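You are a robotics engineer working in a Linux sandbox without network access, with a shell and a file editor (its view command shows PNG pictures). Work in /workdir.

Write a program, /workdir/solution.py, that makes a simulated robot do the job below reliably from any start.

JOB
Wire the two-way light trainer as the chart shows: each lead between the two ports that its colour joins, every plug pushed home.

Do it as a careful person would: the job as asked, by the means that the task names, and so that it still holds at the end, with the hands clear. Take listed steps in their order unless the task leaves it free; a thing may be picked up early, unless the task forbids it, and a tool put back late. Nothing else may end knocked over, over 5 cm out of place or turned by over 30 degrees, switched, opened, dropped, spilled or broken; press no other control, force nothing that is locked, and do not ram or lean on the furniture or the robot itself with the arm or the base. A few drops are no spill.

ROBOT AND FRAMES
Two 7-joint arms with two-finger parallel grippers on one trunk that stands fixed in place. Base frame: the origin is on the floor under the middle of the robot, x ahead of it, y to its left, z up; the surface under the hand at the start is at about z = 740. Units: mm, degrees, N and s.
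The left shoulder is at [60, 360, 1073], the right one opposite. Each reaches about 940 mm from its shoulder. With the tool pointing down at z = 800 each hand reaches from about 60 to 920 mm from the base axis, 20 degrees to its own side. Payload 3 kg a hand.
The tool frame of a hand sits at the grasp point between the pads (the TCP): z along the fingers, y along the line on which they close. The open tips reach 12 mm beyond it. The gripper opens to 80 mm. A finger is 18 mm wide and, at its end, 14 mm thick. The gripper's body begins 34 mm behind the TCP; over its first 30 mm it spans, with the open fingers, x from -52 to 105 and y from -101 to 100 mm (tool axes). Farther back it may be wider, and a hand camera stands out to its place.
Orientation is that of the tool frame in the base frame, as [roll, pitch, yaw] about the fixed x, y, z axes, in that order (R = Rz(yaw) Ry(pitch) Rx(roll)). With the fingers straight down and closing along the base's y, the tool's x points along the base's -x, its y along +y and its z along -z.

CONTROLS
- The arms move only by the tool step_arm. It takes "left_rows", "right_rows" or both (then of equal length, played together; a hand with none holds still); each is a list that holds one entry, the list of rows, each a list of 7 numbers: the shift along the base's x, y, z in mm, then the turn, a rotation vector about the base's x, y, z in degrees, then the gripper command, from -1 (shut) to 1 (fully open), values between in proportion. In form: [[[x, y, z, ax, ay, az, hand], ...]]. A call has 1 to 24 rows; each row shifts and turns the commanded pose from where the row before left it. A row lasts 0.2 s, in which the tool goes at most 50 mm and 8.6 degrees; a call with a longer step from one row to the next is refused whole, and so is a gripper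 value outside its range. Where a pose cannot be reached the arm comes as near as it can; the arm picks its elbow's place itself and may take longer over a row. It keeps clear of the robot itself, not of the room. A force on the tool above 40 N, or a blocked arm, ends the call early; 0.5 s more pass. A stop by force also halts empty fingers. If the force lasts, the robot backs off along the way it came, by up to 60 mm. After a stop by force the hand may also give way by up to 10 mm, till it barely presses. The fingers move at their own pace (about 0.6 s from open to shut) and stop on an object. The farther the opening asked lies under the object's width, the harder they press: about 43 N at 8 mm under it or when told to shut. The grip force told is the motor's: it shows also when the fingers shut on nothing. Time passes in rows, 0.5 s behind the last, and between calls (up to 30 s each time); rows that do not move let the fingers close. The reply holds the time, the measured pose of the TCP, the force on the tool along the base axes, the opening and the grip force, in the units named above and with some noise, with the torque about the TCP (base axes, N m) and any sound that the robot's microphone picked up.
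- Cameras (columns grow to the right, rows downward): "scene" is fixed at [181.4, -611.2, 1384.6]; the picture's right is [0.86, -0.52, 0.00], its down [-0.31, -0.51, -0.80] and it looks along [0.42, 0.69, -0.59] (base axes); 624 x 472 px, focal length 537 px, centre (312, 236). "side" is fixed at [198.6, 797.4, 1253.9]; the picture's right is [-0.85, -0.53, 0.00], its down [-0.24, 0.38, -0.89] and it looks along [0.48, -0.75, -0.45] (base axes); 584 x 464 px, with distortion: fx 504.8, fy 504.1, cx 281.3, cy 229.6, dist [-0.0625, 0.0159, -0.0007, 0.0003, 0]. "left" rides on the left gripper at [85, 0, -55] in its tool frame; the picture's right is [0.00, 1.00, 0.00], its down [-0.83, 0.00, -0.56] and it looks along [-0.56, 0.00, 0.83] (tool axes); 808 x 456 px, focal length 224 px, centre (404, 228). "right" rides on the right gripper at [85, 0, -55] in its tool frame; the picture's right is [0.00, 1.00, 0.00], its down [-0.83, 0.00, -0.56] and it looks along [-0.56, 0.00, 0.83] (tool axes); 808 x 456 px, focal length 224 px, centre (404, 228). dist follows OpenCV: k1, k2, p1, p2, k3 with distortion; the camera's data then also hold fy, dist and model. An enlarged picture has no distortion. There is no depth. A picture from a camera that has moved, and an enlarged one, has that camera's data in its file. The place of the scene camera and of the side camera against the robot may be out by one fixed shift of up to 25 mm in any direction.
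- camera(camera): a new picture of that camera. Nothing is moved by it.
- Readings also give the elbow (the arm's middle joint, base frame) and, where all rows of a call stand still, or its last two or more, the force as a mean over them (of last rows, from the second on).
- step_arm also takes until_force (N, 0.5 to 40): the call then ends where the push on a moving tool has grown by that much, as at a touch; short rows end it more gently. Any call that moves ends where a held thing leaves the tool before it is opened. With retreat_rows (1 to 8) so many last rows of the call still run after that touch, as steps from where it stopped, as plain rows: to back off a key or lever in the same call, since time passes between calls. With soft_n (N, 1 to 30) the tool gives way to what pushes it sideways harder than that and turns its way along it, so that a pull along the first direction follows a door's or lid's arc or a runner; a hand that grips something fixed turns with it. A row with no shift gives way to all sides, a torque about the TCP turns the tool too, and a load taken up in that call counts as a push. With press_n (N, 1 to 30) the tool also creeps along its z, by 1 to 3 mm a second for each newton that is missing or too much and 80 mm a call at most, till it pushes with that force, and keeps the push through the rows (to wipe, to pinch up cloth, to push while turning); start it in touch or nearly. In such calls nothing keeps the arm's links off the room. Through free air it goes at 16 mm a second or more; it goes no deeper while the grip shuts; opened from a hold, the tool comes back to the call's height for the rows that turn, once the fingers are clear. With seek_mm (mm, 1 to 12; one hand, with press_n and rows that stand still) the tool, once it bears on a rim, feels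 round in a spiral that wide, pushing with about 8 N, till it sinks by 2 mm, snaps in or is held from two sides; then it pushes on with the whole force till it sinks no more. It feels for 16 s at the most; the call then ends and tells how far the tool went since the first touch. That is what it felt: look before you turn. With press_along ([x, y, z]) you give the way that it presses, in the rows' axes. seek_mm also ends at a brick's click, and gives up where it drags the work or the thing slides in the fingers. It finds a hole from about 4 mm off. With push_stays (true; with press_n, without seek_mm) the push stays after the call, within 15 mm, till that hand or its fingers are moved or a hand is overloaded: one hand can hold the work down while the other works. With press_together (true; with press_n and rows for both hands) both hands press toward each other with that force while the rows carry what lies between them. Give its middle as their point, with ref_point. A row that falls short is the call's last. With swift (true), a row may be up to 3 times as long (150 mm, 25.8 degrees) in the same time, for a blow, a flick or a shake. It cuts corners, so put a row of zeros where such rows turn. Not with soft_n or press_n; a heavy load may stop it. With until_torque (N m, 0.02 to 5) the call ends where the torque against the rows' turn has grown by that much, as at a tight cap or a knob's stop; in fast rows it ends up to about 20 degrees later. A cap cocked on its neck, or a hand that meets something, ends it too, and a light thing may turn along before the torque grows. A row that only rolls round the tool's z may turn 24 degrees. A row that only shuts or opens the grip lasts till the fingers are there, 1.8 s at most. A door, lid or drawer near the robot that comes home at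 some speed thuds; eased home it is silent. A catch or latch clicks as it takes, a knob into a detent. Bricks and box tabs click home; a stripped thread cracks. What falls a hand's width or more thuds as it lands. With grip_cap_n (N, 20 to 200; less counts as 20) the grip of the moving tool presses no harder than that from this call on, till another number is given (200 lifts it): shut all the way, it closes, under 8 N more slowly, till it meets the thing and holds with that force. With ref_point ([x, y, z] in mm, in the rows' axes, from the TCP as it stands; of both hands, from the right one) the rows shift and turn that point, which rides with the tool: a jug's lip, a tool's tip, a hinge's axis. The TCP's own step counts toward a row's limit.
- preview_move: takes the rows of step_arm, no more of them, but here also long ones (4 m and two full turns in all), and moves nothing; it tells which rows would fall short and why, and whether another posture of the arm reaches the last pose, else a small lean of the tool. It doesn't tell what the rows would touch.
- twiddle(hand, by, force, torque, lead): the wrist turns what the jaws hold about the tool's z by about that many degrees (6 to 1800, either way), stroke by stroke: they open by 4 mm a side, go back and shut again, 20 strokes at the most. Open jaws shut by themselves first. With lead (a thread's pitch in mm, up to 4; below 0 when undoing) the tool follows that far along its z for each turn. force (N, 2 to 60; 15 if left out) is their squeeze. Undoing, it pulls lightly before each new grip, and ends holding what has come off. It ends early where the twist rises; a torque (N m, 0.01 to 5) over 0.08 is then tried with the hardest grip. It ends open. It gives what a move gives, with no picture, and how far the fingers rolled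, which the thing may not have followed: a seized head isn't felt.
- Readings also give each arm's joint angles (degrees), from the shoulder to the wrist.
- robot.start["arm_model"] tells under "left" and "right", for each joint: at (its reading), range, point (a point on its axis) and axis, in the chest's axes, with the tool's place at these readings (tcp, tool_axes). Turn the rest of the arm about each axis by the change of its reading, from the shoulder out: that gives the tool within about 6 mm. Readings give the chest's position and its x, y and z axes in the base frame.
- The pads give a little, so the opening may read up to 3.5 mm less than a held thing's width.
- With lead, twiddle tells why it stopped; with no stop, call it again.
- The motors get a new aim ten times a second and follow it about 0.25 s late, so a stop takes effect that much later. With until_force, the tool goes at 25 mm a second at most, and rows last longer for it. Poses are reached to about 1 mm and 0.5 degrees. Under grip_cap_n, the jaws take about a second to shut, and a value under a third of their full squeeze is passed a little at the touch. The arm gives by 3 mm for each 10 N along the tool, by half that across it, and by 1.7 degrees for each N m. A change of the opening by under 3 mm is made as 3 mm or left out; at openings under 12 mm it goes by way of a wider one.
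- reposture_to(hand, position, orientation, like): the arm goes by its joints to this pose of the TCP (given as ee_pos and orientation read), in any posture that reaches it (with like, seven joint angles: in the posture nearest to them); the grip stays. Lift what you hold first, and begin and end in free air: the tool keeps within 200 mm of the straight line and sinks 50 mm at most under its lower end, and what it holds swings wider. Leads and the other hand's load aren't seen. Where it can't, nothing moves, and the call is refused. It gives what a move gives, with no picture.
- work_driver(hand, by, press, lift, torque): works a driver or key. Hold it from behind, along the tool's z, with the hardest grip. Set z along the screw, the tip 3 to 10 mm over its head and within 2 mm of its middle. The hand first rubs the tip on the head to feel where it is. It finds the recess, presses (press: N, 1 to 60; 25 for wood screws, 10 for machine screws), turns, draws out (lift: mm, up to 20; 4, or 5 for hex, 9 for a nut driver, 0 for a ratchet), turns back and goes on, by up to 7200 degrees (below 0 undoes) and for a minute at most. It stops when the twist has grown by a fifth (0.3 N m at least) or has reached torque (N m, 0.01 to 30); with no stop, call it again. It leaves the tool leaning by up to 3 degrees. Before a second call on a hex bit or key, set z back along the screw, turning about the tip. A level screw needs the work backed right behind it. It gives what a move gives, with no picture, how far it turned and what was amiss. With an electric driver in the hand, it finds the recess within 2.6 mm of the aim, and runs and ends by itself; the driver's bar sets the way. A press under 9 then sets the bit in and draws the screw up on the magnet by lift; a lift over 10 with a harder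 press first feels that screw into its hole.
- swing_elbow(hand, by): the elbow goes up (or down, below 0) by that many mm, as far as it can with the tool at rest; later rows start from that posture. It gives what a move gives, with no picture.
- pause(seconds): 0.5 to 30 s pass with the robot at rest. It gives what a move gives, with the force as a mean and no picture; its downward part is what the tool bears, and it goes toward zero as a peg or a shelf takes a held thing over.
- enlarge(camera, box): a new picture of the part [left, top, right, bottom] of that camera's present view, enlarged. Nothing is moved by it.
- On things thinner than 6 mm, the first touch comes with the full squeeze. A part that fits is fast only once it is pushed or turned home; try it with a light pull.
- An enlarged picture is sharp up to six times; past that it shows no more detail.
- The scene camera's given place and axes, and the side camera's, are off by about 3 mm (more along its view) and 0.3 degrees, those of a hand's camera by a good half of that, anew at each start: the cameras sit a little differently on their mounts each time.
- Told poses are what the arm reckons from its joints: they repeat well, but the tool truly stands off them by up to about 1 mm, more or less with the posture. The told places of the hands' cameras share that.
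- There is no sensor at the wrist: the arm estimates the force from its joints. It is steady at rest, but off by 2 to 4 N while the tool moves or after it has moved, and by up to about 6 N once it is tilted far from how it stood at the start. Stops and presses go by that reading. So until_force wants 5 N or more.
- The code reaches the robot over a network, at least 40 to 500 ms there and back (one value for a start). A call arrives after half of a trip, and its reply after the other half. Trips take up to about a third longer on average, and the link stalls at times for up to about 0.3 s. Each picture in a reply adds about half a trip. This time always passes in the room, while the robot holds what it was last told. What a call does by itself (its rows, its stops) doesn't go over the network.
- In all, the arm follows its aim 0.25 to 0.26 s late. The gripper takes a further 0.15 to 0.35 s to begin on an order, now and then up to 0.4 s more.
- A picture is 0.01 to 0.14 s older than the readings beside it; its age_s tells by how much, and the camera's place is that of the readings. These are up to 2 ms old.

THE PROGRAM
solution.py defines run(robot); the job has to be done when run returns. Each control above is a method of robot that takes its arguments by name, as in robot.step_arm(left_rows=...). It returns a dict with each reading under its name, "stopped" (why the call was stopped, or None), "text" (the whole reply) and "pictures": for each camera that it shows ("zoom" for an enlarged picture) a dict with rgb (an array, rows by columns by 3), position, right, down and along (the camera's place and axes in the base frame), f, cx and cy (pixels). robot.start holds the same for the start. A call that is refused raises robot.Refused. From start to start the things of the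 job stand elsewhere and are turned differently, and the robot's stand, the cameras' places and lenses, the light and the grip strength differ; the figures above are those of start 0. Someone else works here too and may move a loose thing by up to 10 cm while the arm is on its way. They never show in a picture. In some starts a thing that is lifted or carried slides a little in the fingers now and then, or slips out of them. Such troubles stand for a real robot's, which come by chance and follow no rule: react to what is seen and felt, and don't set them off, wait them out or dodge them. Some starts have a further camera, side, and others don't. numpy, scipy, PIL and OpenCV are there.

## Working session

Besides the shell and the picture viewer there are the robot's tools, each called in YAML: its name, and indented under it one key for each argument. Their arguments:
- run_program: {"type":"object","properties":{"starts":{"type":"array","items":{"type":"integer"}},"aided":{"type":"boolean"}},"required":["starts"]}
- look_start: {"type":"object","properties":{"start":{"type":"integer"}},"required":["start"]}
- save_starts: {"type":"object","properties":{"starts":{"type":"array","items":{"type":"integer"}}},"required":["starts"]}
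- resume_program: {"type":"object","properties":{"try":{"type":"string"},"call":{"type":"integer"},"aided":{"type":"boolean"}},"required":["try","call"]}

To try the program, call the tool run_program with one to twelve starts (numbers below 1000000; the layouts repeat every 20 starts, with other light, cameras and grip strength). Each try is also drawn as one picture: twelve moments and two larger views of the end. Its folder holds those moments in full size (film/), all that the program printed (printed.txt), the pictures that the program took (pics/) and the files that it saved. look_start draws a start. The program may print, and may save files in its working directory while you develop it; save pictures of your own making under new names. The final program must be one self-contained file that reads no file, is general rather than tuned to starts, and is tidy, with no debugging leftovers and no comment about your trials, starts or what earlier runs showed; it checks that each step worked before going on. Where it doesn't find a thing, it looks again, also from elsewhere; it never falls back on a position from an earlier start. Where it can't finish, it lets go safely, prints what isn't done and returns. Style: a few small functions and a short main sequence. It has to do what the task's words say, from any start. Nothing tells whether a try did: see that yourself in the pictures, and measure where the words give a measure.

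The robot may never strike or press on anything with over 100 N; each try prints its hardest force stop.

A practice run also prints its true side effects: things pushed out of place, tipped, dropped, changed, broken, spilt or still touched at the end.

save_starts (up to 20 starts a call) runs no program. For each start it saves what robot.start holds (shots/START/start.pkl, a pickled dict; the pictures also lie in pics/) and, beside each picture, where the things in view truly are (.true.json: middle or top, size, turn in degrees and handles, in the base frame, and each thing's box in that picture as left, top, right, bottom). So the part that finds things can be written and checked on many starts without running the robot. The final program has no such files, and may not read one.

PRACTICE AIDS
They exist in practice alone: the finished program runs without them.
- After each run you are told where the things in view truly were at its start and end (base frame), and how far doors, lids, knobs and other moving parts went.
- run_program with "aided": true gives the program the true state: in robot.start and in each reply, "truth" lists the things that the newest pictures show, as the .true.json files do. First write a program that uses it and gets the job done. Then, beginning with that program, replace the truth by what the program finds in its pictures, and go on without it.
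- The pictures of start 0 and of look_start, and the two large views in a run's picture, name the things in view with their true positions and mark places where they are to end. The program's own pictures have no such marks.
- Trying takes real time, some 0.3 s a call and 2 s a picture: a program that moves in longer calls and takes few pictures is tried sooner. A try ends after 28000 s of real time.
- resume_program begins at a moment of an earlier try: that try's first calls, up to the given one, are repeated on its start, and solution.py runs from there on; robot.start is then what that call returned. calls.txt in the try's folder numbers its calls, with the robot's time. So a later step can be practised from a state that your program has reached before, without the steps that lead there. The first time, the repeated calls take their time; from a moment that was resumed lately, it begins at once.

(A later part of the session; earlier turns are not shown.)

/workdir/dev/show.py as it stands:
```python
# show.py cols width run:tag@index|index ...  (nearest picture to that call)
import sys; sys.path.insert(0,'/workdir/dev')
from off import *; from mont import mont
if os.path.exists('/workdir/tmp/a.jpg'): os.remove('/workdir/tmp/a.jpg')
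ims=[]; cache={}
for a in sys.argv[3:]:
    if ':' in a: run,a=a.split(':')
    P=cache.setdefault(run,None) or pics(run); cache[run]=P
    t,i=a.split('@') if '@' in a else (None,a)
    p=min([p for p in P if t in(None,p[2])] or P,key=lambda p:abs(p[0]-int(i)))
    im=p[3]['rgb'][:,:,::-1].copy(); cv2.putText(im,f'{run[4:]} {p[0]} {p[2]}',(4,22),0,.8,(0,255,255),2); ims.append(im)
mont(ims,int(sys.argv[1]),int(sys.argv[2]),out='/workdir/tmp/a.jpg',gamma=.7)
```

View /workdir/tmp/a.jpg

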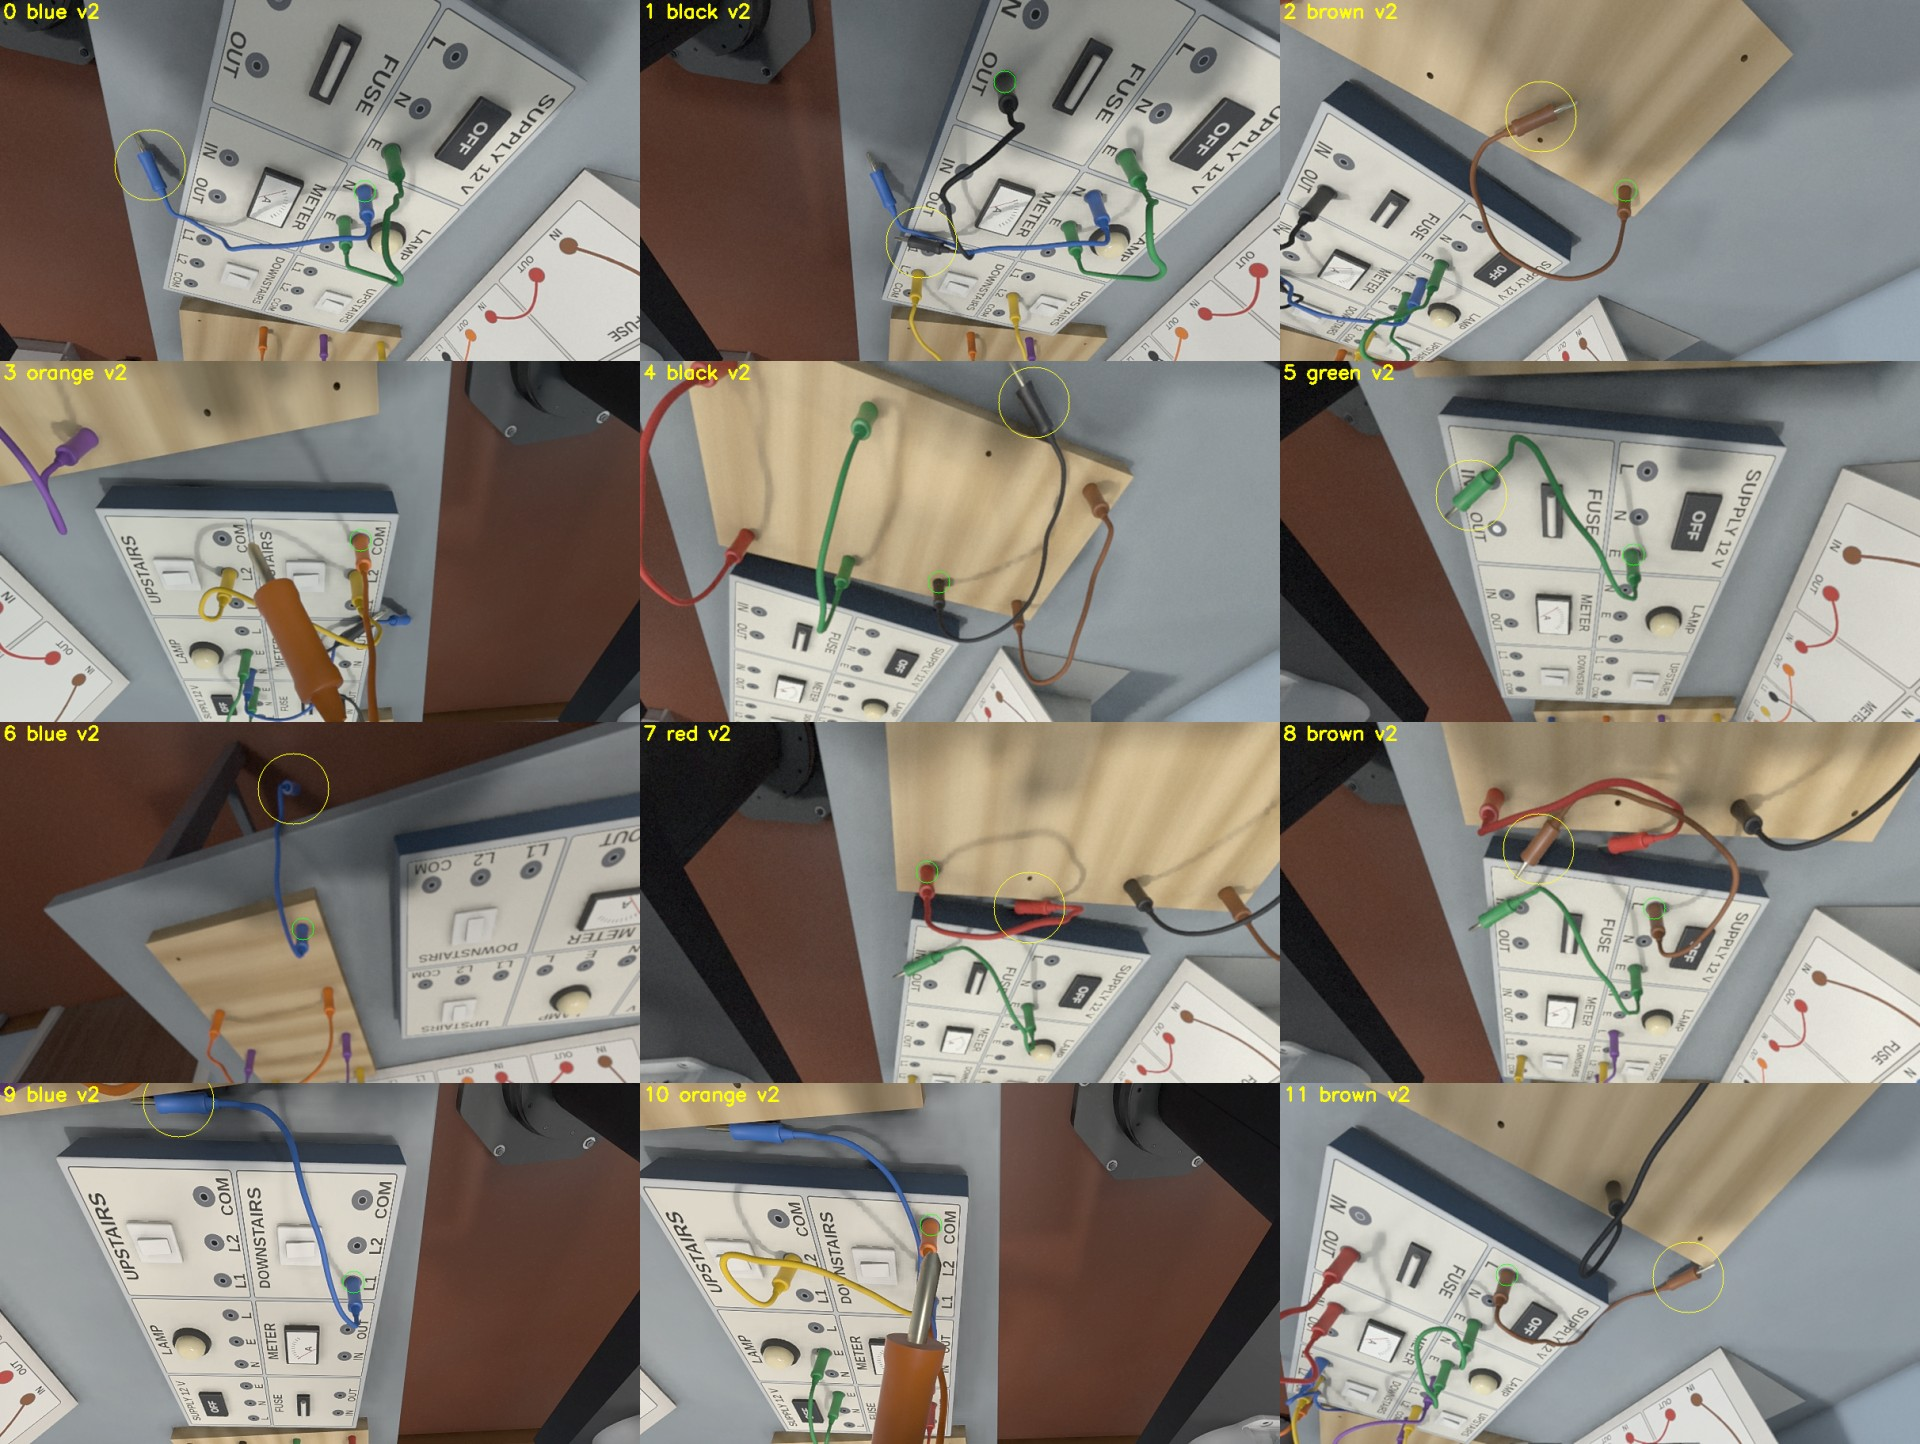

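```bash
cd /workdir && python3 dev/show.py 4 480 029_start6:pre@215 open@218 first@224 first@226 wide@228 higher@232 higher@236 miss@243 029_start11:open@277 first@283 seat@292 after@300 pre@304 open@307 first@315 after@329; sed -n '/^\[209 /,/^\[262 /p' runs/029_start6/log.txt | cut -c1-200; sed -n '/^\[267 /,/^\[330 /p' runs/029_start11/log.txt | cut -c1-200
```

```text
[209 520.7] MOVE LAMP L - UPSTAIRS COM right [28  8 29] [ 103.  -59.    4. -138.   -0.   40.]
[212 527.2] straight [  2.5  26.   -0.8  82.7  -3.9  70.9 -99.8] None
[214 529.5] stand [-1.   0.2  0. ] 0.68 True
[217 535.0] grip 11.50 [-0.2  0.3  3.4]
[220 550.4] carried 11.50 [ 0.5 -1.6  0.5] [ 39.6  35.8 -21.1  97.7  20.6  51.   67.7]
[224 553.1] fit True 1.85 [ 0.14 -0.36 -0.35] 0.61 0.22 [-2.99 -0.17 46.76]
[225 553.1] follow [634.84  49.41 780.18  -0.  ] 0.15
[225 553.1] port False 0
[230 560.6] enter 1.72 [ 0.92 -0.13] [0.1 0.5 4.7]
[236 565.2] fit False 61.28 [ 21.46  -0.86 -28.27] 0.51 -0.16 [18.47 -0.71 18.49]
[237 565.2] follow [635.04  48.8  780.18  -0.  ] 0.15
[237 565.2] port False 0
[241 570.5] fit True 81.03 [ 27.52  -0.58 -34.48] 0.53 -0.16 [24.53 -0.44 12.28]
[246 577.9] enter -0.55 [-0.89  2.26] [-5.5  4.3 20.2]
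[247 583.3] note upright 65.43 -11.60 [ 10.3 -14.9   5.2]
[252 587.7] fit False 56.41 [22.9   0.19 -8.07] 0.47 -15.68 [21.13  0.19 23.2 ]
[253 587.7] follow [632.45  49.45 780.18  -0.02] 0.13
[253 587.7] follow [631.27  13.82 780.18  -0.01] 0.46
[253 587.7] port True [0.01 0.17 0.  ]
[257 597.1] fit False 25.66 [10.63  0.07 -2.21] 0.48 -15.68 [ 8.86  0.07 29.06]
[261 601.1] fit False -66.02 [-21.52   0.68 -15.64] 0.44 -15.68 [-23.29   0.68  15.63]
[266 607.8] enter 6.80 [ 1.07 -0.58] [ 1.1 -0.4  0.8]
[268 610.6] gap 3.80 0.21 0.47 [0. 0. 0.]
[268 610.6] push 18.60 none False [-5.7 -3.9 19.1] False
[270 613.5] gap 3.80 0.22 0.48 [0. 0. 0.]
[270 613.5] push 18.60 none False [-4.3 -5.7 20.6] False
[272 616.4] gap 3.80 0.21 0.47 [0. 0. 0.]
[272 616.4] push 18.60 none False [-7.9 -1.  21.5] False
[274 619.3] gap 3.80 0.21 0.46 [0.2 0.  0. ]
[274 619.3] push 18.60 none False [-3.  -7.5 22.4] False
[276 623.1] gap 3.80 0.23 0.46 [0. 0. 0.]
[276 623.1] push 18.60 none False [-11.4  -0.1  24.1] False
[278 626.9] gap 3.80 0.23 0.45 [0. 0. 0.]
[278 626.9] push 18.70 none False [ -2.6 -11.2  24.3] False
[280 630.7] gap 3.80 0.33 0.35 [-0.6 -0.4  0. ]
[280 630.7] push 18.60 none False [-14.2   0.8  26.8] False
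[286 636.5] fit False -63.70 [-21.51   1.22 -14.91] 0.43 -15.68 [-23.28   1.22  16.36]
[286 636.5] port True [ 0.05 -0.14  0.  ]
[290 640.6] fit False -41.98 [-14.38  -0.16  -5.39] 0.41 -15.68 [-16.15  -0.16  25.88]
[294 644.4] fit False 43.15 [15.99 -0.84 -6.23] 0.42 -15.68 [14.22 -0.84 25.04]
[297 649.0] enter 6.71 [0.12 0.11] [ 0.  -0.2  2.2]
[299 651.8] gap 3.80 0.39 0.27 [-0.4 -0.4  0. ]
[299 651.8] push 18.30 none False [-3.3 -3.1 19.2] False
[301 654.8] gap 4.00 0.33 0.36 [ 0.  -0.2  0. ]
[301 654.8] push 18.40 none False [-1.9 -4.9 20.5] False
[303 657.8] gap 3.80 0.39 0.28 [-0.4 -0.4  0. ]
[303 657.8] push 18.30 none False [-5.8  0.  21.3] False
[305 660.8] gap 3.80 0.37 0.30 [-0.4 -0.4  0. ]
[305 660.8] push 18.40 none False [-0.5 -6.8 22. ] False
[307 664.6] gap 3.60 0.38 0.31 [-0.2 -0.4  0. ]
[307 664.6] push 18.30 none False [-12.    0.8  24.6] False
[309 668.5] gap 3.80 0.41 0.30 [-0.2 -0.4  0. ]
[309 668.5] push 18.40 none False [ -3.1 -10.9  24.8] False
[311 672.2] gap 3.80 0.37 0.33 [-0.2 -0.4  0. ]
[311 672.2] push 18.30 none False [-12.9   0.4  26.6] False
[317 678.0] fit False -57.99 [-20.35   0.09 -12.5 ] 0.42 -15.68 [-22.12   0.09  18.77]
[317 678.0] port True [0.07 0.2  0.  ]
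[321 682.3] fit False 58.86 [21.16  0.15 -8.91] 0.43 -15.68 [19.39  0.15 22.36]
[325 686.3] fit False -45.74 [-18.57   0.76  -9.49] 0.41 -15.68 [-20.33   0.76  21.78]
[328 691.1] enter 6.99 [0.13 0.25] [0.5 0.4 3.1]
[330 693.9] gap 3.60 0.21 0.46 [0.4 0.2 0. ]
[330 693.9] push 18.50 none False [-6.1 -3.1 22. ] False
[332 696.9] gap 3.80 0.23 0.44 [0.2 0.  0. ]
[332 696.9] push 18.50 none False [-3.9 -4.3 21.4] False
[334 699.8] gap 3.80 0.22 0.45 [0.4 0.  0. ]
[334 699.8] push 18.40 none False [-7.8 -0.1 22.2] False
[336 702.8] gap 3.80 0.22 0.44 [0.2 0.  0. ]
[336 702.8] push 18.50 none False [-1.7 -5.9 21. ] False
[338 706.5] gap 4.00 0.23 0.44 [0.2 0.2 0. ]
[338 706.5] push 18.40 none False [-11.    0.9  24.6] False
[340 710.3] gap 3.80 0.32 0.34 [-0.2 -0.4  0. ]
[340 710.3] push 18.50 none False [ -5.3 -10.2  25.8] False
[342 714.1] gap 4.00 0.36 0.42 [0.4 0.  0. ]
[342 714.1] push 18.40 none False [-9.5  3.  22. ] False
[348 720.0] fit False -41.65 [-14.9    0.21  -5.95] 0.39 -15.68 [-16.66   0.21  25.32]
[348 720.0] port True [0.13 0.34 0.  ]
[352 724.5] fit False -25.23 [-9.78  0.32 -2.26] 0.41 -15.68 [-11.55   0.32  29.01]
[356 728.6] fit False -27.48 [-14.9    1.13  -4.89] 0.42 -15.68 [-16.67   1.13  26.38]
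[359 733.3] enter 7.79 [-0.16  0.01] [0.3 1.1 2.9]
[361 736.0] gap 3.80 0.33 0.36 [0.4 0.  0. ]
[361 736.0] push 18.60 none False [-6.  -2.6 18.9] False
[363 739.0] gap 3.80 0.32 0.36 [0.4 0.  0. ]
[363 739.0] push 18.60 none False [-2.3 -6.  20. ] False
[365 742.0] gap 3.80 0.34 0.36 [0.2 0.  0. ]
[365 742.0] push 18.50 none False [-5.8  0.8 20.8] False
[367 745.0] gap 3.80 0.32 0.36 [ 0.4 -0.2  0. ]
[367 745.0] push 18.60 none False [-0.9 -7.7 21.6] False
[369 748.7] gap 3.60 0.35 0.34 [0.8 0.  0. ]
[369 748.7] push 18.50 none False [-12.7  -0.3  24. ] False
[371 752.6] gap 3.80 0.31 0.37 [ 0.4 -0.2  0. ]
[371 752.6] push 18.60 none False [ -3.8 -10.4  25.8] False
[373 756.4] gap 4.00 0.21 0.44 [ 0.2 -0.2  0. ]
[373 756.4] push 18.40 none False [-14.8   0.7  27. ] False
[379 762.2] fit False -41.90 [-14.89   0.78  -5.84] 0.39 -15.68 [-16.66   0.78  25.43]
[379 762.2] port True [0.24 0.2  0.  ]
[383 766.3] fit False -38.73 [-13.78   0.54  -4.92] 0.42 -15.68 [-15.55   0.54  26.35]
[387 770.2] fit False -53.73 [-23.68   0.34  -8.11] 0.43 -15.68 [-25.44   0.34  23.16]
[391 776.1] enter 6.49 [-0.41 -0.18] [-1.9  0.7  3.3]
[393 779.0] gap 3.60 0.20 0.38 [ 0.2 -0.2  0. ]
[393 779.0] push 18.50 none False [-6.7 -2.9 22.1] False
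[395 782.0] gap 3.60 0.21 0.37 [ 0.2 -0.2  0. ]
[395 782.0] push 18.50 none False [-4.4 -4.6 21.6] False
[397 785.0] gap 3.80 0.20 0.38 [ 0.2 -0.2  0. ]
[397 785.0] push 18.50 none False [-8.3  0.6 22.5] False
[399 788.0] gap 3.80 0.20 0.38 [ 0.2 -0.2  0. ]
[399 788.0] push 18.50 none False [-2.2 -6.2 21.4] False
[401 791.7] gap 3.80 0.21 0.37 [ 0.2 -0.2  0. ]
[401 791.7] push 18.40 none False [-10.6   2.3  23. ] False
[403 795.5] gap 3.60 0.20 0.39 [ 0.2 -0.4  0. ]
[403 795.5] push 18.50 none False [ -5.6 -10.5  26. ] False
[405 799.2] gap 3.60 0.22 0.45 [ 0.2 -0.2  0. ]
[405 799.2] push 18.50 none False [-12.    3.4  25.8] False
[407 802.1] note reyaw -58.60 -13.17
[412 806.8] fit False -58.99 [-20.61   0.32 -11.81] 0.41 -15.68 [-22.37   0.32  19.46]
[412 806.8] port True [0.38 0.23 0.  ]
[416 811.2] fit False -26.48 [-10.45   0.77  -2.58] 0.41 -15.68 [-12.22   0.77  28.69]
[420 815.2] fit False 45.65 [16.87  0.01 -6.09] 0.40 -15.68 [15.11  0.01 25.18]
[424 821.2] enter 6.70 [-0.09 -0.96] [-0.6 -0.8  3.5]
[426 824.0] gap 3.80 0.40 0.34 [ 0.  -0.2  0. ]
[426 824.0] push 18.60 none False [-8.5 -1.6 20.4] False
[428 827.1] gap 3.80 0.40 0.34 [ 0.  -0.2  0. ]
[428 827.1] push 18.60 none False [-3.6 -1.2 20.8] False
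[430 830.1] gap 3.80 0.39 0.37 [0.2 0.4 0. ]
[430 830.1] push 18.30 none False [-8.6 -0.9 19.9] False
[432 833.0] gap 3.80 0.39 0.37 [0.2 0.4 0. ]
[432 833.0] push 18.40 none False [ 4.1 -0.8 21.7] False
[433 836.8] !! wiggle stopped in row 12 (right hand): the force on the tool passed its limit at 40 N (the readings are from after the stop); the commanded pose is now the measured one []
[434 836.8] gap 4.00 0.40 0.38 [0.2 0.4 0. ]
[434 836.8] push 18.50 none True [-2.9 -0.3  3.9] False
[436 840.6] gap 3.60 0.21 0.49 [0. 0. 0.]
[436 840.6] push 18.69 none False [ 9.8 -1.4 23.4] False
[438 844.4] gap 3.80 0.21 0.51 [-0.2  0.   0. ]
[438 844.4] push 18.50 none False [-14.4  -2.5  27.3] False
[444 850.4] fit False -44.11 [-17.22  -1.34  -8.66] 0.39 -15.68 [-18.99  -1.34  22.61]
[444 850.4] port True [0.9  0.45 0.  ]
[448 854.8] fit False -25.54 [-10.87   2.27  -3.07] 0.39 -15.68 [-12.64   2.27  28.2 ]
[452 858.8] fit False -30.33 [-14.56  -0.42  -5.94] 0.38 -15.68 [-16.33  -0.42  25.33]
[455 863.6] enter 6.90 [-0.05  0.76] [ 0.5 -0.1  2.7]
[457 866.4] gap 4.00 0.39 0.32 [-0.4  0.2  0. ]
[457 866.4] push 18.40 none False [-5.6 -4.1 20.2] False
[459 869.5] gap 3.80 0.39 0.33 [-0.4  0.2  0. ]
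[459 869.5] push 18.40 none False [-0.8 -3.8 20.5] False
[460 872.4] !! wiggle stopped in row 8 (right hand): the force on the tool passed its limit at 40 N (the readings are from after the stop); the commanded pose is now the measured one []
[461 872.4] gap 3.40 0.39 0.28 [-0.2  0.6  0. ]
[461 872.4] push 18.50 none True [-1.8 -2.4  5.6] False
[463 875.4] gap 3.80 0.21 0.50 [-0.2 -0.2  0. ]
[463 875.4] push 18.50 none False [ 6.4 -3.7 21.9] False
[465 879.2] gap 4.00 0.20 0.51 [-0.2 -0.2  0. ]
[465 879.2] push 18.40 none False [-12.2  -4.   24.1] False
[466 881.1] !! wiggle stopped in row 3 (right hand): the force on the tool passed its limit at 40 N (the readings are from after the stop); the commanded pose is now the measured one []
[467 881.1] gap 4.00 0.24 0.55 [-0.6  0.   0. ]
[467 881.1] push 18.60 none True [-3.3 -1.2  6.1] False
[468 883.7] !! wiggle stopped in row 7 (right hand): the force on the tool passed its limit at 40 N (the readings are from after the stop); the commanded pose is now the measured one []
[469 883.7] gap 4.00 0.24 0.60 [-0.8  0.   0. ]
[469 883.7] push 18.60 none True [-3.2 -0.8  4.7] False
[475 889.5] fit False -45.00 [-22.87  -0.28  -5.19] 0.42 -15.68 [-24.64  -0.28  26.08]
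[475 889.5] port True [0.21 0.2  0.  ]
[479 893.7] fit False -26.14 [-10.94   0.72  -2.7 ] 0.42 -15.68 [-12.7    0.72  28.57]
[483 897.6] fit False -28.58 [-14.58   0.04  -5.78] 0.38 -15.68 [-16.34   0.04  25.49]
[486 902.4] enter 6.91 [ 0.29 -0.19] [-0.2 -0.2  2. ]
[488 905.1] gap 3.60 0.41 0.36 [ 0.4 -0.2  0. ]
[488 905.1] push 18.50 none False [-7.2 -5.  19.7] False
[490 908.2] gap 3.60 0.42 0.36 [ 0.2 -0.2  0. ]
[490 908.2] push 18.50 none False [-2.8 -4.9 20.3] False
[492 911.2] gap 3.80 0.39 0.36 [0.4 0.  0. ]
[492 911.2] push 18.30 none False [-10.5  -3.   22.8] False
[494 914.2] gap 3.60 0.39 0.36 [ 0.4 -0.2  0. ]
[494 914.2] push 18.30 none False [ 2.3 -4.5 20.8] False
[495 917.8] !! wiggle stopped in row 12 (right hand): the force on the tool passed its limit at 40 N (the readings are from after the stop); the commanded pose is now the measured one []
[496 917.8] gap 3.80 0.40 0.32 [0.2 0.2 0. ]
[496 917.8] push 18.40 none True [-0.7 -1.2  2.9] False
[498 921.6] gap 3.60 0.39 0.31 [0.8 0.6 0. ]
[498 921.6] push 18.59 none False [ 9.8 -3.8 25. ] False
[500 925.5] gap 3.60 0.38 0.29 [0.8 0.8 0. ]
[500 925.5] push 18.40 none False [-12.8  -3.6  26.7] False
[506 931.4] fit False -44.50 [-23.63  -0.02  -3.99] 0.41 -15.68 [-25.4   -0.02  27.28]
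[506 931.4] port True [0.41 0.47 0.  ]
[510 935.9] fit False -66.14 [-20.09   0.63 -11.64] 0.39 -15.68 [-21.86   0.63  19.63]
[514 940.0] fit False -27.58 [-14.77   0.04  -5.85] 0.38 -15.68 [-16.53   0.04  25.42]
[517 945.1] enter 7.38 [-0.04 -0.23] [0.3 0.6 2.1]
[519 947.8] gap 4.00 0.33 0.36 [-0.2  0.   0. ]
[519 947.8] push 18.60 none False [-8.7 -3.2 21.2] False
[521 950.8] gap 3.80 0.35 0.34 [ 0.  -0.6  0. ]
[521 950.8] push 18.60 none False [-2.8 -2.4 19.8] False
[522 953.9] !! wiggle stopped in row 8 (right hand): the force on the tool passed its limit at 40 N (the readings are from after the stop); the commanded pose is now the measured one []
[523 953.9] gap 4.00 0.38 0.40 [-0.4 -0.4  0. ]
[523 953.9] push 18.60 none True [-1.  -0.4  0.4] False
[525 956.9] gap 4.00 0.37 0.44 [-0.2  0.2  0. ]
[525 956.9] push 18.70 none False [ 4.2 -3.1 20.5] False
[526 960.8] !! wiggle stopped in row 12 (right hand): the force on the tool passed its limit at 40 N (the readings are from after the stop); the commanded pose is now the measured one []
[527 960.8] gap 4.00 0.22 0.57 [ 0.2 -0.2  0. ]
[527 960.8] push 18.50 none True [-2.8 -1.3  3.5] False
[529 964.6] gap 3.80 0.23 0.55 [ 0.  -0.4  0. ]
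[529 964.6] push 18.79 none False [ 8.5 -5.2 23.3] False
[531 968.4] gap 3.80 0.22 0.57 [ 0.2 -0.2  0. ]
[531 968.4] push 18.60 none False [-15.2  -3.8  26.8] False
[537 974.2] fit False -44.50 [-22.62  -0.02  -4.81] 0.40 -15.68 [-24.39  -0.02  26.46]
[537 974.2] port True [0.5  0.46 0.  ]
[541 978.6] fit False -65.65 [-22.33   1.37 -16.29] 0.45 -15.68 [-24.09   1.37  14.97]
[545 982.7] fit False -26.83 [-14.54   0.2   -5.58] 0.39 -15.68 [-16.31   0.2   25.69]
[549 988.6] enter 7.29 [0.37 0.54] [0.  0.6 3.6]
[551 991.4] gap 4.00 0.20 0.47 [0.4 0.  0. ]
[551 991.4] push 18.30 none False [-6.5 -2.4 20.9] False
[553 994.3] gap 4.00 0.20 0.47 [0.2 0.  0. ]
[553 994.3] push 18.30 none False [-1.4 -3.5 19.9] False
[555 997.2] gap 4.00 0.19 0.47 [0.2 0.  0. ]
[555 997.2] push 18.30 none False [-12.2  -2.9  23. ] False
[557 1000.2] gap 3.80 0.19 0.47 [0.6 0.  0. ]
[557 1000.2] push 18.30 none False [ 0.6 -3.4 21. ] False
[558 1004.0] !! wiggle stopped in row 12 (right hand): the force on the tool passed its limit at 40 N (the readings are from after the stop); the commanded pose is now the measured one []
[559 1004.0] gap 4.00 0.19 0.50 [0.2 0.  0. ]
[559 1004.0] push 18.40 none True [-1.6 -2.3  5. ] False
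[561 1007.7] gap 3.80 0.19 0.51 [0. 0. 0.]
[561 1007.7] push 18.69 none False [ 9.9 -5.4 24.9] False
[563 1011.5] gap 4.00 0.19 0.52 [-0.2  0.   0. ]
[563 1011.5] push 18.50 none False [-13.1  -4.1  26.7] False
[569 1017.5] fit False -45.41 [-24.9    0.19  -3.77] 0.40 -15.68 [-26.67   0.19  27.5 ]
[569 1017.5] port True [0.96 0.01 0.  ]
[573 1021.9] fit False -33.49 [-12.74  -0.17  -4.06] 0.41 -15.68 [-14.51  -0.17  27.21]
[577 1025.9] fit False -31.86 [-14.64   0.39  -5.61] 0.35 -15.68 [-16.41   0.39  25.66]
[581 1031.7] enter 7.19 [0.48 0.33] [-0.8 -1.1  2.6]
[583 1034.5] gap 3.80 0.21 0.46 [-0.6  0.2  0. ]
[583 1034.5] push 18.50 none False [-8.5 -4.1 20.1] False
[585 1037.5] gap 3.80 0.21 0.46 [-0.4  0.2  0. ]
[585 1037.5] push 18.50 none False [-3.4 -3.5 20.4] False
[587 1040.5] gap 3.80 0.32 0.40 [-0.4  0.   0. ]
[587 1040.5] push 18.40 none False [-10.   -3.5  21. ] False
[589 1043.5] gap 3.80 0.32 0.40 [-0.4  0.   0. ]
[589 1043.5] push 18.50 none False [ 2.6 -3.4 22.2] False
[591 1047.2] gap 4.00 0.33 0.39 [-0.4  0.   0. ]
[591 1047.2] push 18.40 none False [-12.2  -1.7  23.2] False
[593 1051.1] gap 3.80 0.33 0.37 [-0.2 -0.2  0. ]
[593 1051.1] push 18.50 none False [ 5.2 -1.5 23.5] False
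[594 1054.9] !! wiggle stopped in row 12 (right hand): the force on the tool passed its limit at 40 N (the readings are from after the stop); the commanded pose is now the measured one []
[595 1054.9] gap 4.00 0.32 0.46 [-0.6  0.2  0. ]
[595 1054.9] push 18.60 none True [-1.9 -1.7  3.7] False
[597 1057.8] note back 27
[603 1069.6] fit False -47.83 [-19.01  -0.08 -10.23] 0.42 -15.68 [-20.78  -0.08  21.04]
[607 1073.9] fit False -60.47 [-18.44   0.08  -9.05] 0.46 -15.68 [-20.21   0.08  22.22]
[611 1077.8] fit False -32.83 [-16.26   0.6   -7.29] 0.44 -15.68 [-18.03   0.6   23.98]
[616 1084.8] enter 8.00 [-0.5  -0.24] [ 2.  -0.8  2.1]
[625 1108.8] note trouble the plug had to go back
[628 1116.5] follow [632.48  14.61 780.18  -0.  ] 0.76
[630 1124.2] rack [701.98 354.11   0.01] 0.40
[633 1132.2] follow [631.08  14.62 780.18  -0.01] 0.75
[635 1139.7] rack [ 701.83 -245.88   -0.  ] 0.37
[635 1139.7] MOVE LAMP L - UPSTAIRS COM right [28  5 29] [ 55. 223.   4. 200.   0.  80.]
[638 1146.1] straight [  1.7  17.2  -2.6  95.4  -2.6  69.7 -54.8] None
[641 1150.7] stand [7. 5. 0.] 0.30 False
[644 1156.5] grip 2.30 [ 0.4 -1.1  2.6]
[651 1177.7] note trouble the fingers did not shut on the plug
[654 1184.4] follow [632.28  14.6  780.18  -0.01] 0.76
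[656 1192.0] rack [702.03 353.85   0.  ] 0.33
[659 1199.9] follow [631.08  14.21 780.18  -0.01] 0.75
[661 1207.7] rack [ 701.58 -245.29   -0.  ] 0.38
[661 1207.7] MOVE LAMP L - UPSTAIRS COM right [28  5 29] [151. 223.   4. 200.   0.  80.]
[664 1214.5] straight [   0.6   38.3    1.    63.7   -2.5   74.5 -149.1] None
[667 1219.2] stand [-1.8  7.2  0. ] 0.28 True
[670 1224.7] grip 2.30 [-1.   0.6  1.5]
[677 1245.9] note trouble the fingers did not shut on the plug
[680 1254.8] follow [632.08  14.6  780.18  -0.  ] 0.76
[682 1263.4] rack [702.33 353.1    0.  ] 0.36
[685 1271.4] follow [631.68  14.41 780.18  -0.01] 0.75
[687 1279.8] rack [ 701.43 -245.84   -0.  ] 0.37
[687 1279.8] MOVE LAMP L - UPSTAIRS COM right [28  5 29] [ 19. 223.   4. 200.   0.  80.]
[691 1288.1] stand [-0.2  4.2  0. ] 0.26 False
[694 1293.6] grip 2.50 [-1.3 -0.1  2.5]
[701 1314.4] note trouble the fingers did not shut on the plug
[704 1320.9] follow [631.88  14.21 780.18  -0.  ] 0.76
[706 1329.5] rack [701.88 353.46   0.  ] 0.36
[709 1337.5] follow [631.28  14.41 780.18  -0.01] 0.75
[711 1345.6] rack [ 701.53 -245.59   -0.  ] 0.38
[711 1345.6] MOVE LAMP L - UPSTAIRS COM right [28  5 29] [ 79. 223.   4. 200.   0.  40.]
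[714 1353.5] straight [  4.   23.7  -2.6  86.1  -3.1  71.2 -76. ] None
[716 1355.8] stand [5.2 6.4 0. ] 0.22 True
[719 1361.3] grip 0.00 [ 0.4 -1.6  3.9]
[726 1382.5] note trouble the fingers did not shut on the plug
[729 1389.5] follow [632.08  14.4  780.18  -0.  ] 0.76
[731 1397.0] rack [702.08 353.9    0.01] 0.37
[734 1404.9] follow [631.09  14.81 780.18  -0.01] 0.75
[736 1412.9] rack [ 701.59 -245.69    0.  ] 0.38
[736 1412.9] MOVE METER OUT - DOWNSTAIRS COM right [26 15 27] [  92.  -21.    4. -120.   -0.   40.]
[739 1418.0] stand [0.2 0.  0. ] 0.69 True
[742 1423.4] grip 11.50 [-0.4 -2.4  1.7]
[745 1437.7] carried 11.50 [ 1.4 -1.7  1.1] [ 16.   19.1   7.3 122.3   0.4  41.5  43.4]
[749 1440.5] fit True -2.76 [-0.55  0.06  0.05] 0.62 0.32 [-4.07  0.31 47.24]
[749 1440.5] port True [ 0.37 -0.41  0.  ]
[752 1445.6] enter 5.56 [ 0.46 -0.09] [-1.5 -0.3  4.9]
[754 1448.4] gap -0.20 0.67 0.64 [ 0.4 -0.6  0. ]
[754 1448.4] push 19.07 -0.20 False [-2.9 -0.2 23.4] True
[761 1470.4] MOVE METER OUT - DOWNSTAIRS COM right [27 12 15] [ 200.  -70.    4. -241. -212.   80.]
[765 1480.8] straight [  -0.3   27.7   22.    83.2  -10.7   67.  -176.3] None
[768 1485.5] stand [0.  0.2 0. ] 0.68 True
[771 1490.8] grip 11.30 [ 2.  -0.2  4.7]
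[773 1502.4] carried 11.30 [ 1.6 -1.1  1.4] [  9.7   9.9  10.5 133.3  -9.7  38.1 -72.2]
[773 1502.4] note DROP 18 44 [ 546.3 -187.2  904.8]
[790 1535.0] MOVE FUSE OUT - METER IN left [17 10 16] [-105.   67.    4.  180.    0.   40.]
[794 1545.6] straight [  -8.8   -3.4   -0.5  123.2   -4.2   58.5 -111.8] None
[796 1547.7] stand [0.  1.2 0. ] 0.68 True
[799 1553.2] grip 11.50 [-1.3 -0.1  1.9]
[803 1575.3] carried 11.50 [0.8 2.2 0. ] [ 24.1  25.1   1.3 121.8   6.5  33.2  86.6]
[807 1578.0] fit True 1.36 [1.12 0.43 0.02] 0.71 -0.28 [-2.29  0.54 46.62]
[807 1578.0] port True [ 0.78 -0.29  0.  ]
[810 1583.2] enter 5.16 [-0.11 -0.7 ] [-3.2  2.8  4.8]
[812 1585.9] gap -0.20 0.67 0.66 [-0.4 -0.6  0. ]
[812 1585.9] push 18.36 -0.20 False [-5.6  3.7 25.5] True
[819 1608.2] MOVE FUSE OUT - METER IN left [16 11 10] [-119.   73.    4.  179.  166.   80.]
[824 1619.8] stand [0.2 0.8 0. ] 0.68 True
[827 1625.0] grip 11.30 [-1.   3.6  2.1]
[830 1643.8] carried 11.50 [-1.1  3.4  1.8] [ 41.2  22.6 -10.2 114.6  11.9  42.6  95.5]
[834 1646.8] fit True 3.04 [ 1.47  0.25 -0.06] 0.71 0.52 [-1.49  0.21 47.37]
[834 1646.8] port True [ 0.6  -0.73  0.  ]
[837 1652.0] enter 5.47 [-0.15 -0.24] [-1.3  2.3  4.4]
[839 1654.8] gap -0.40 0.67 0.67 [0.  0.2 0. ]
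[839 1654.8] push 18.37 -0.40 False [-2.9  3.5 22.6] True
[267 651.5] MOVE LAMP L - UPSTAIRS COM right [28  8 29] [  94.  -74.    4. -156.   -0.   40.]
[271 661.4] straight [   3.2    7.7  -11.3  109.3   -3.    62.3 -100.6] None
[273 663.6] stand [-0.6  0.6  0. ] 0.66 True
[276 668.6] grip 10.70 [1.5 0.6 1.9]
[279 685.1] carried 10.70 [-0.1  0.5 -0.4] [ 40.7  20.3 -22.8 123.2  19.   39.   78.4]
[283 687.7] fit False -30.13 [-10.89  -1.87 -20.83] 0.48 0.29 [-14.13  -1.32  26.35]
[283 687.7] port True [1.87 0.56 0.  ]
[287 691.9] fit True 1.60 [ 0.76 -0.47 -0.22] 0.50 0.29 [-2.48  0.08 46.96]
[292 698.8] enter 5.63 [0.29 0.16] [ 2.3 -0.1  5.7]
[294 701.5] gap 0.00 0.51 0.59 [0.2 0.  0. ]
[294 701.5] push 18.03 0.00 False [-0.5  0.4 23.5] True
[301 723.0] MOVE LAMP L - UPSTAIRS COM right [29  5  8] [ 83. 223.   4. 152. 164.  80.]
[305 732.7] stand [0.  0.8 0. ] 0.65 True
[308 737.8] grip 10.90 [ 0.2 -0.5  2.7]
[310 742.9] note tight 0 23 [ -2.84   1.82 -38.71] [-0.2  1.6 -2.7]
[311 744.5] note tight 1 23 [ -5.24   2.92 -32.81] [-1.4  0.9 -4.1]
[312 746.0] note tight 1 23 [ -6.94   4.72 -28.61] [-1.   1.6 -5.3]
[312 746.0] note back 1
[316 748.7] fit True 3.42 [ 1.12 -0.07 -0.75] 0.55 0.09 [-2.25  0.13 46.22]
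[321 755.3] enter 7.06 [0.09 0.03] [ 0.5 -2.2  1.8]
[329 777.1] note trouble the plug had to go back
[332 784.2] follow [554.6  -27.27 779.81  -0.06] 0.69
[334 790.4] rack [600.6  253.48  -0.  ] 0.43
[337 797.9] follow [554.85 -26.48 779.81  -0.06] 0.66
[339 804.6] rack [ 602.35 -346.73    0.  ] 0.42
[339 804.6] MOVE LAMP L - UPSTAIRS COM right [29  5  8] [131. 223.   4. 154. 215.  80.]
[343 811.9] stand [4.2 7.  0. ] 0.16 False
[346 817.1] grip 0.00 [ 1.  -0.2  0.2]
[353 838.0] note trouble the fingers did not shut on the plug
[356 846.1] follow [554.25 -26.44 779.81  -0.06] 0.69
[358 853.2] rack [600.75 253.56  -0.  ] 0.44
[361 860.8] follow [555.68 -26.13 779.81  -0.06] 0.66
[363 867.8] rack [ 602.43 -346.63    0.  ] 0.41
[363 867.8] MOVE LAMP L - UPSTAIRS COM right [29  5  8] [ 179.  -65.    4. -206. -168.   80.]
[366 875.2] straight [   3.    19.1    4.3   94.    -2.2   63.  -170.3] None
[369 879.6] stand [-3.4  3.4  0. ] 0.13 False
[372 884.8] grip 0.90 [-0.3 -1.3  0.9]
[379 905.2] note trouble the fingers did not shut on the plug
[382 914.5] follow [555.03 -26.89 779.81  -0.06] 0.70
[384 922.0] rack [600.28 253.61  -0.  ] 0.44
[387 929.6] follow [555.44 -26.72 779.81  -0.06] 0.66
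[389 937.3] rack [ 602.69 -346.47    0.  ] 0.41
[389 937.3] MOVE LAMP L - UPSTAIRS COM right [29  5  8] [ 83. 223.   4. 154. 167.  80.]
[393 944.2] stand [-1.   3.6  0. ] 0.23 False
[396 949.4] grip 1.20 [ 1.2 -1.   1.7]
[403 970.4] note trouble the fingers did not shut on the plug
[406 977.5] follow [554.61 -27.27 779.81  -0.06] 0.69
[408 984.9] rack [600.36 253.73   0.  ] 0.44
[411 992.3] follow [555.42 -27.12 779.81  -0.06] 0.66
[413 999.8] rack [ 602.17 -347.12    0.  ] 0.41
[413 999.8] MOVE LAMP L - UPSTAIRS COM right [29  5  8] [143. 223.   4. 154. 227.  80.]
[416 1007.0] straight [   8.3   16.1   -5.8   98.    -0.7   63.1 -139.4] None
[419 1011.4] stand [0.6 4.8 0. ] 0.18 False
[422 1016.6] grip 0.00 [-0.2  0.2  0.5]
[429 1037.5] note trouble the fingers did not shut on the plug
[432 1046.9] follow [554.79 -27.48 779.81  -0.06] 0.69
[434 1055.2] rack [600.54 253.27   0.  ] 0.43
[437 1062.8] follow [555.47 -26.33 779.81  -0.06] 0.66
[439 1070.3] rack [ 602.47 -346.58    0.  ] 0.41
[439 1070.3] MOVE SUPPLY L - FUSE IN left [23  0 22] [-103.   22.    4.  123.    0.   40.]
[443 1081.9] straight [  2.7  22.8  -1.7  87.6  -3.7  68.9 -99.8] None
[445 1084.0] stand [ 1.2 -0.8  0. ] 0.55 True
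[448 1089.2] grip 11.20 [-0.3  1.4  0.5]
[451 1104.8] carried 11.20 [1.9 1.  1.2] [ 37.1  26.3 -15.3 111.5  13.5  46.6  35.5]
[455 1107.4] fit True 2.76 [ 2.22  0.27 -0.02] 0.67 -0.21 [-1.13 -0.08 46.64]
[455 1107.4] port True [-0.83 -0.32  0.  ]
[458 1112.6] enter 5.77 [-0.28 -0.13] [-0.7 -0.1  3.9]
[460 1115.3] gap 0.80 0.63 0.65 [-0.4  0.2  0. ]
[460 1115.3] push 17.27 0.80 False [-1.9  4.3 24.8] True
[467 1137.2] MOVE SUPPLY L - FUSE IN left [22  9  0] [-161.   40.    4.  152.  103.   80.]
[472 1148.3] stand [1.6 0.4 0. ] 0.63 True
[475 1153.2] grip 10.70 [-0.8 -0.2 -0.4]
[478 1170.2] carried 10.70 [2.  1.1 0.7] [ 45.2  10.2 -16.4 133.2  10.7  38.9  60.2]
[482 1173.0] fit True -0.65 [0.78 0.19 0.18] 0.72 -0.21 [-2.59 -0.05 46.85]
[482 1173.0] port True [-1.05 -0.43  0.  ]
[485 1178.3] enter 5.91 [ 0.31 -0.02] [-0.2  2.3  2.7]
[487 1180.8] gap -0.20 0.60 0.69 [-0.4  0.   0. ]
[487 1180.8] push 18.41 -0.20 True [2.1 0.2 0.7] True
[494 1200.7] MOVE METER OUT - DOWNSTAIRS COM right [26 15 27] [  93.  -45.    4. -148.   -0.   40.]
[498 1209.3] stand [-0.8  1.2  0. ] 0.68 True
[501 1214.5] grip 11.20 [-0.1 -0.1  0.8]
[504 1231.2] carried 11.20 [-0.7 -2.   0.7] [ 20.6   6.3   2.5 141.9   6.1  33.2  63. ]
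[508 1233.9] fit True 2.72 [ 0.77  0.59 -0.43] 0.69 -0.11 [-2.6   0.26 46.34]
[508 1233.9] port True [-0.4  -0.03  0.  ]
[512 1239.9] enter 5.70 [0.11 0.2 ] [2.4 0.  3.2]
[514 1242.6] gap -0.40 0.69 0.62 [0.2 0.  0. ]
[514 1242.6] push 18.19 -0.40 False [ 0.7 -0.6 26.1] True
[521 1264.4] MOVE METER OUT - DOWNSTAIRS COM right [27 12 15] [ 144.  -69.    4. -215. -217.   80.]
[526 1275.6] stand [-0.6  0.8  0. ] 0.68 True
[529 1280.6] grip 11.20 [ 0.9 -2.5  0.8]
[533 1302.0] carried 11.20 [ 0.  -1.   0.8] [ 35.7  12.7  -0.5 129.9   6.7  36.3  98.8]
[537 1304.7] fit True 1.24 [-0.07 -0.48 -0.27] 0.69 0.59 [-3.73 -0.23 47.17]
[537 1304.7] port True [-0.19  0.1   0.  ]
[540 1310.1] enter 5.61 [ 0.26 -0.23] [0.4 2.1 5.2]
[542 1312.8] gap -0.20 0.69 0.63 [ 0.2 -0.2  0. ]
[542 1312.8] push 18.01 -0.20 False [-3.5 -1.1 24.9] True
```

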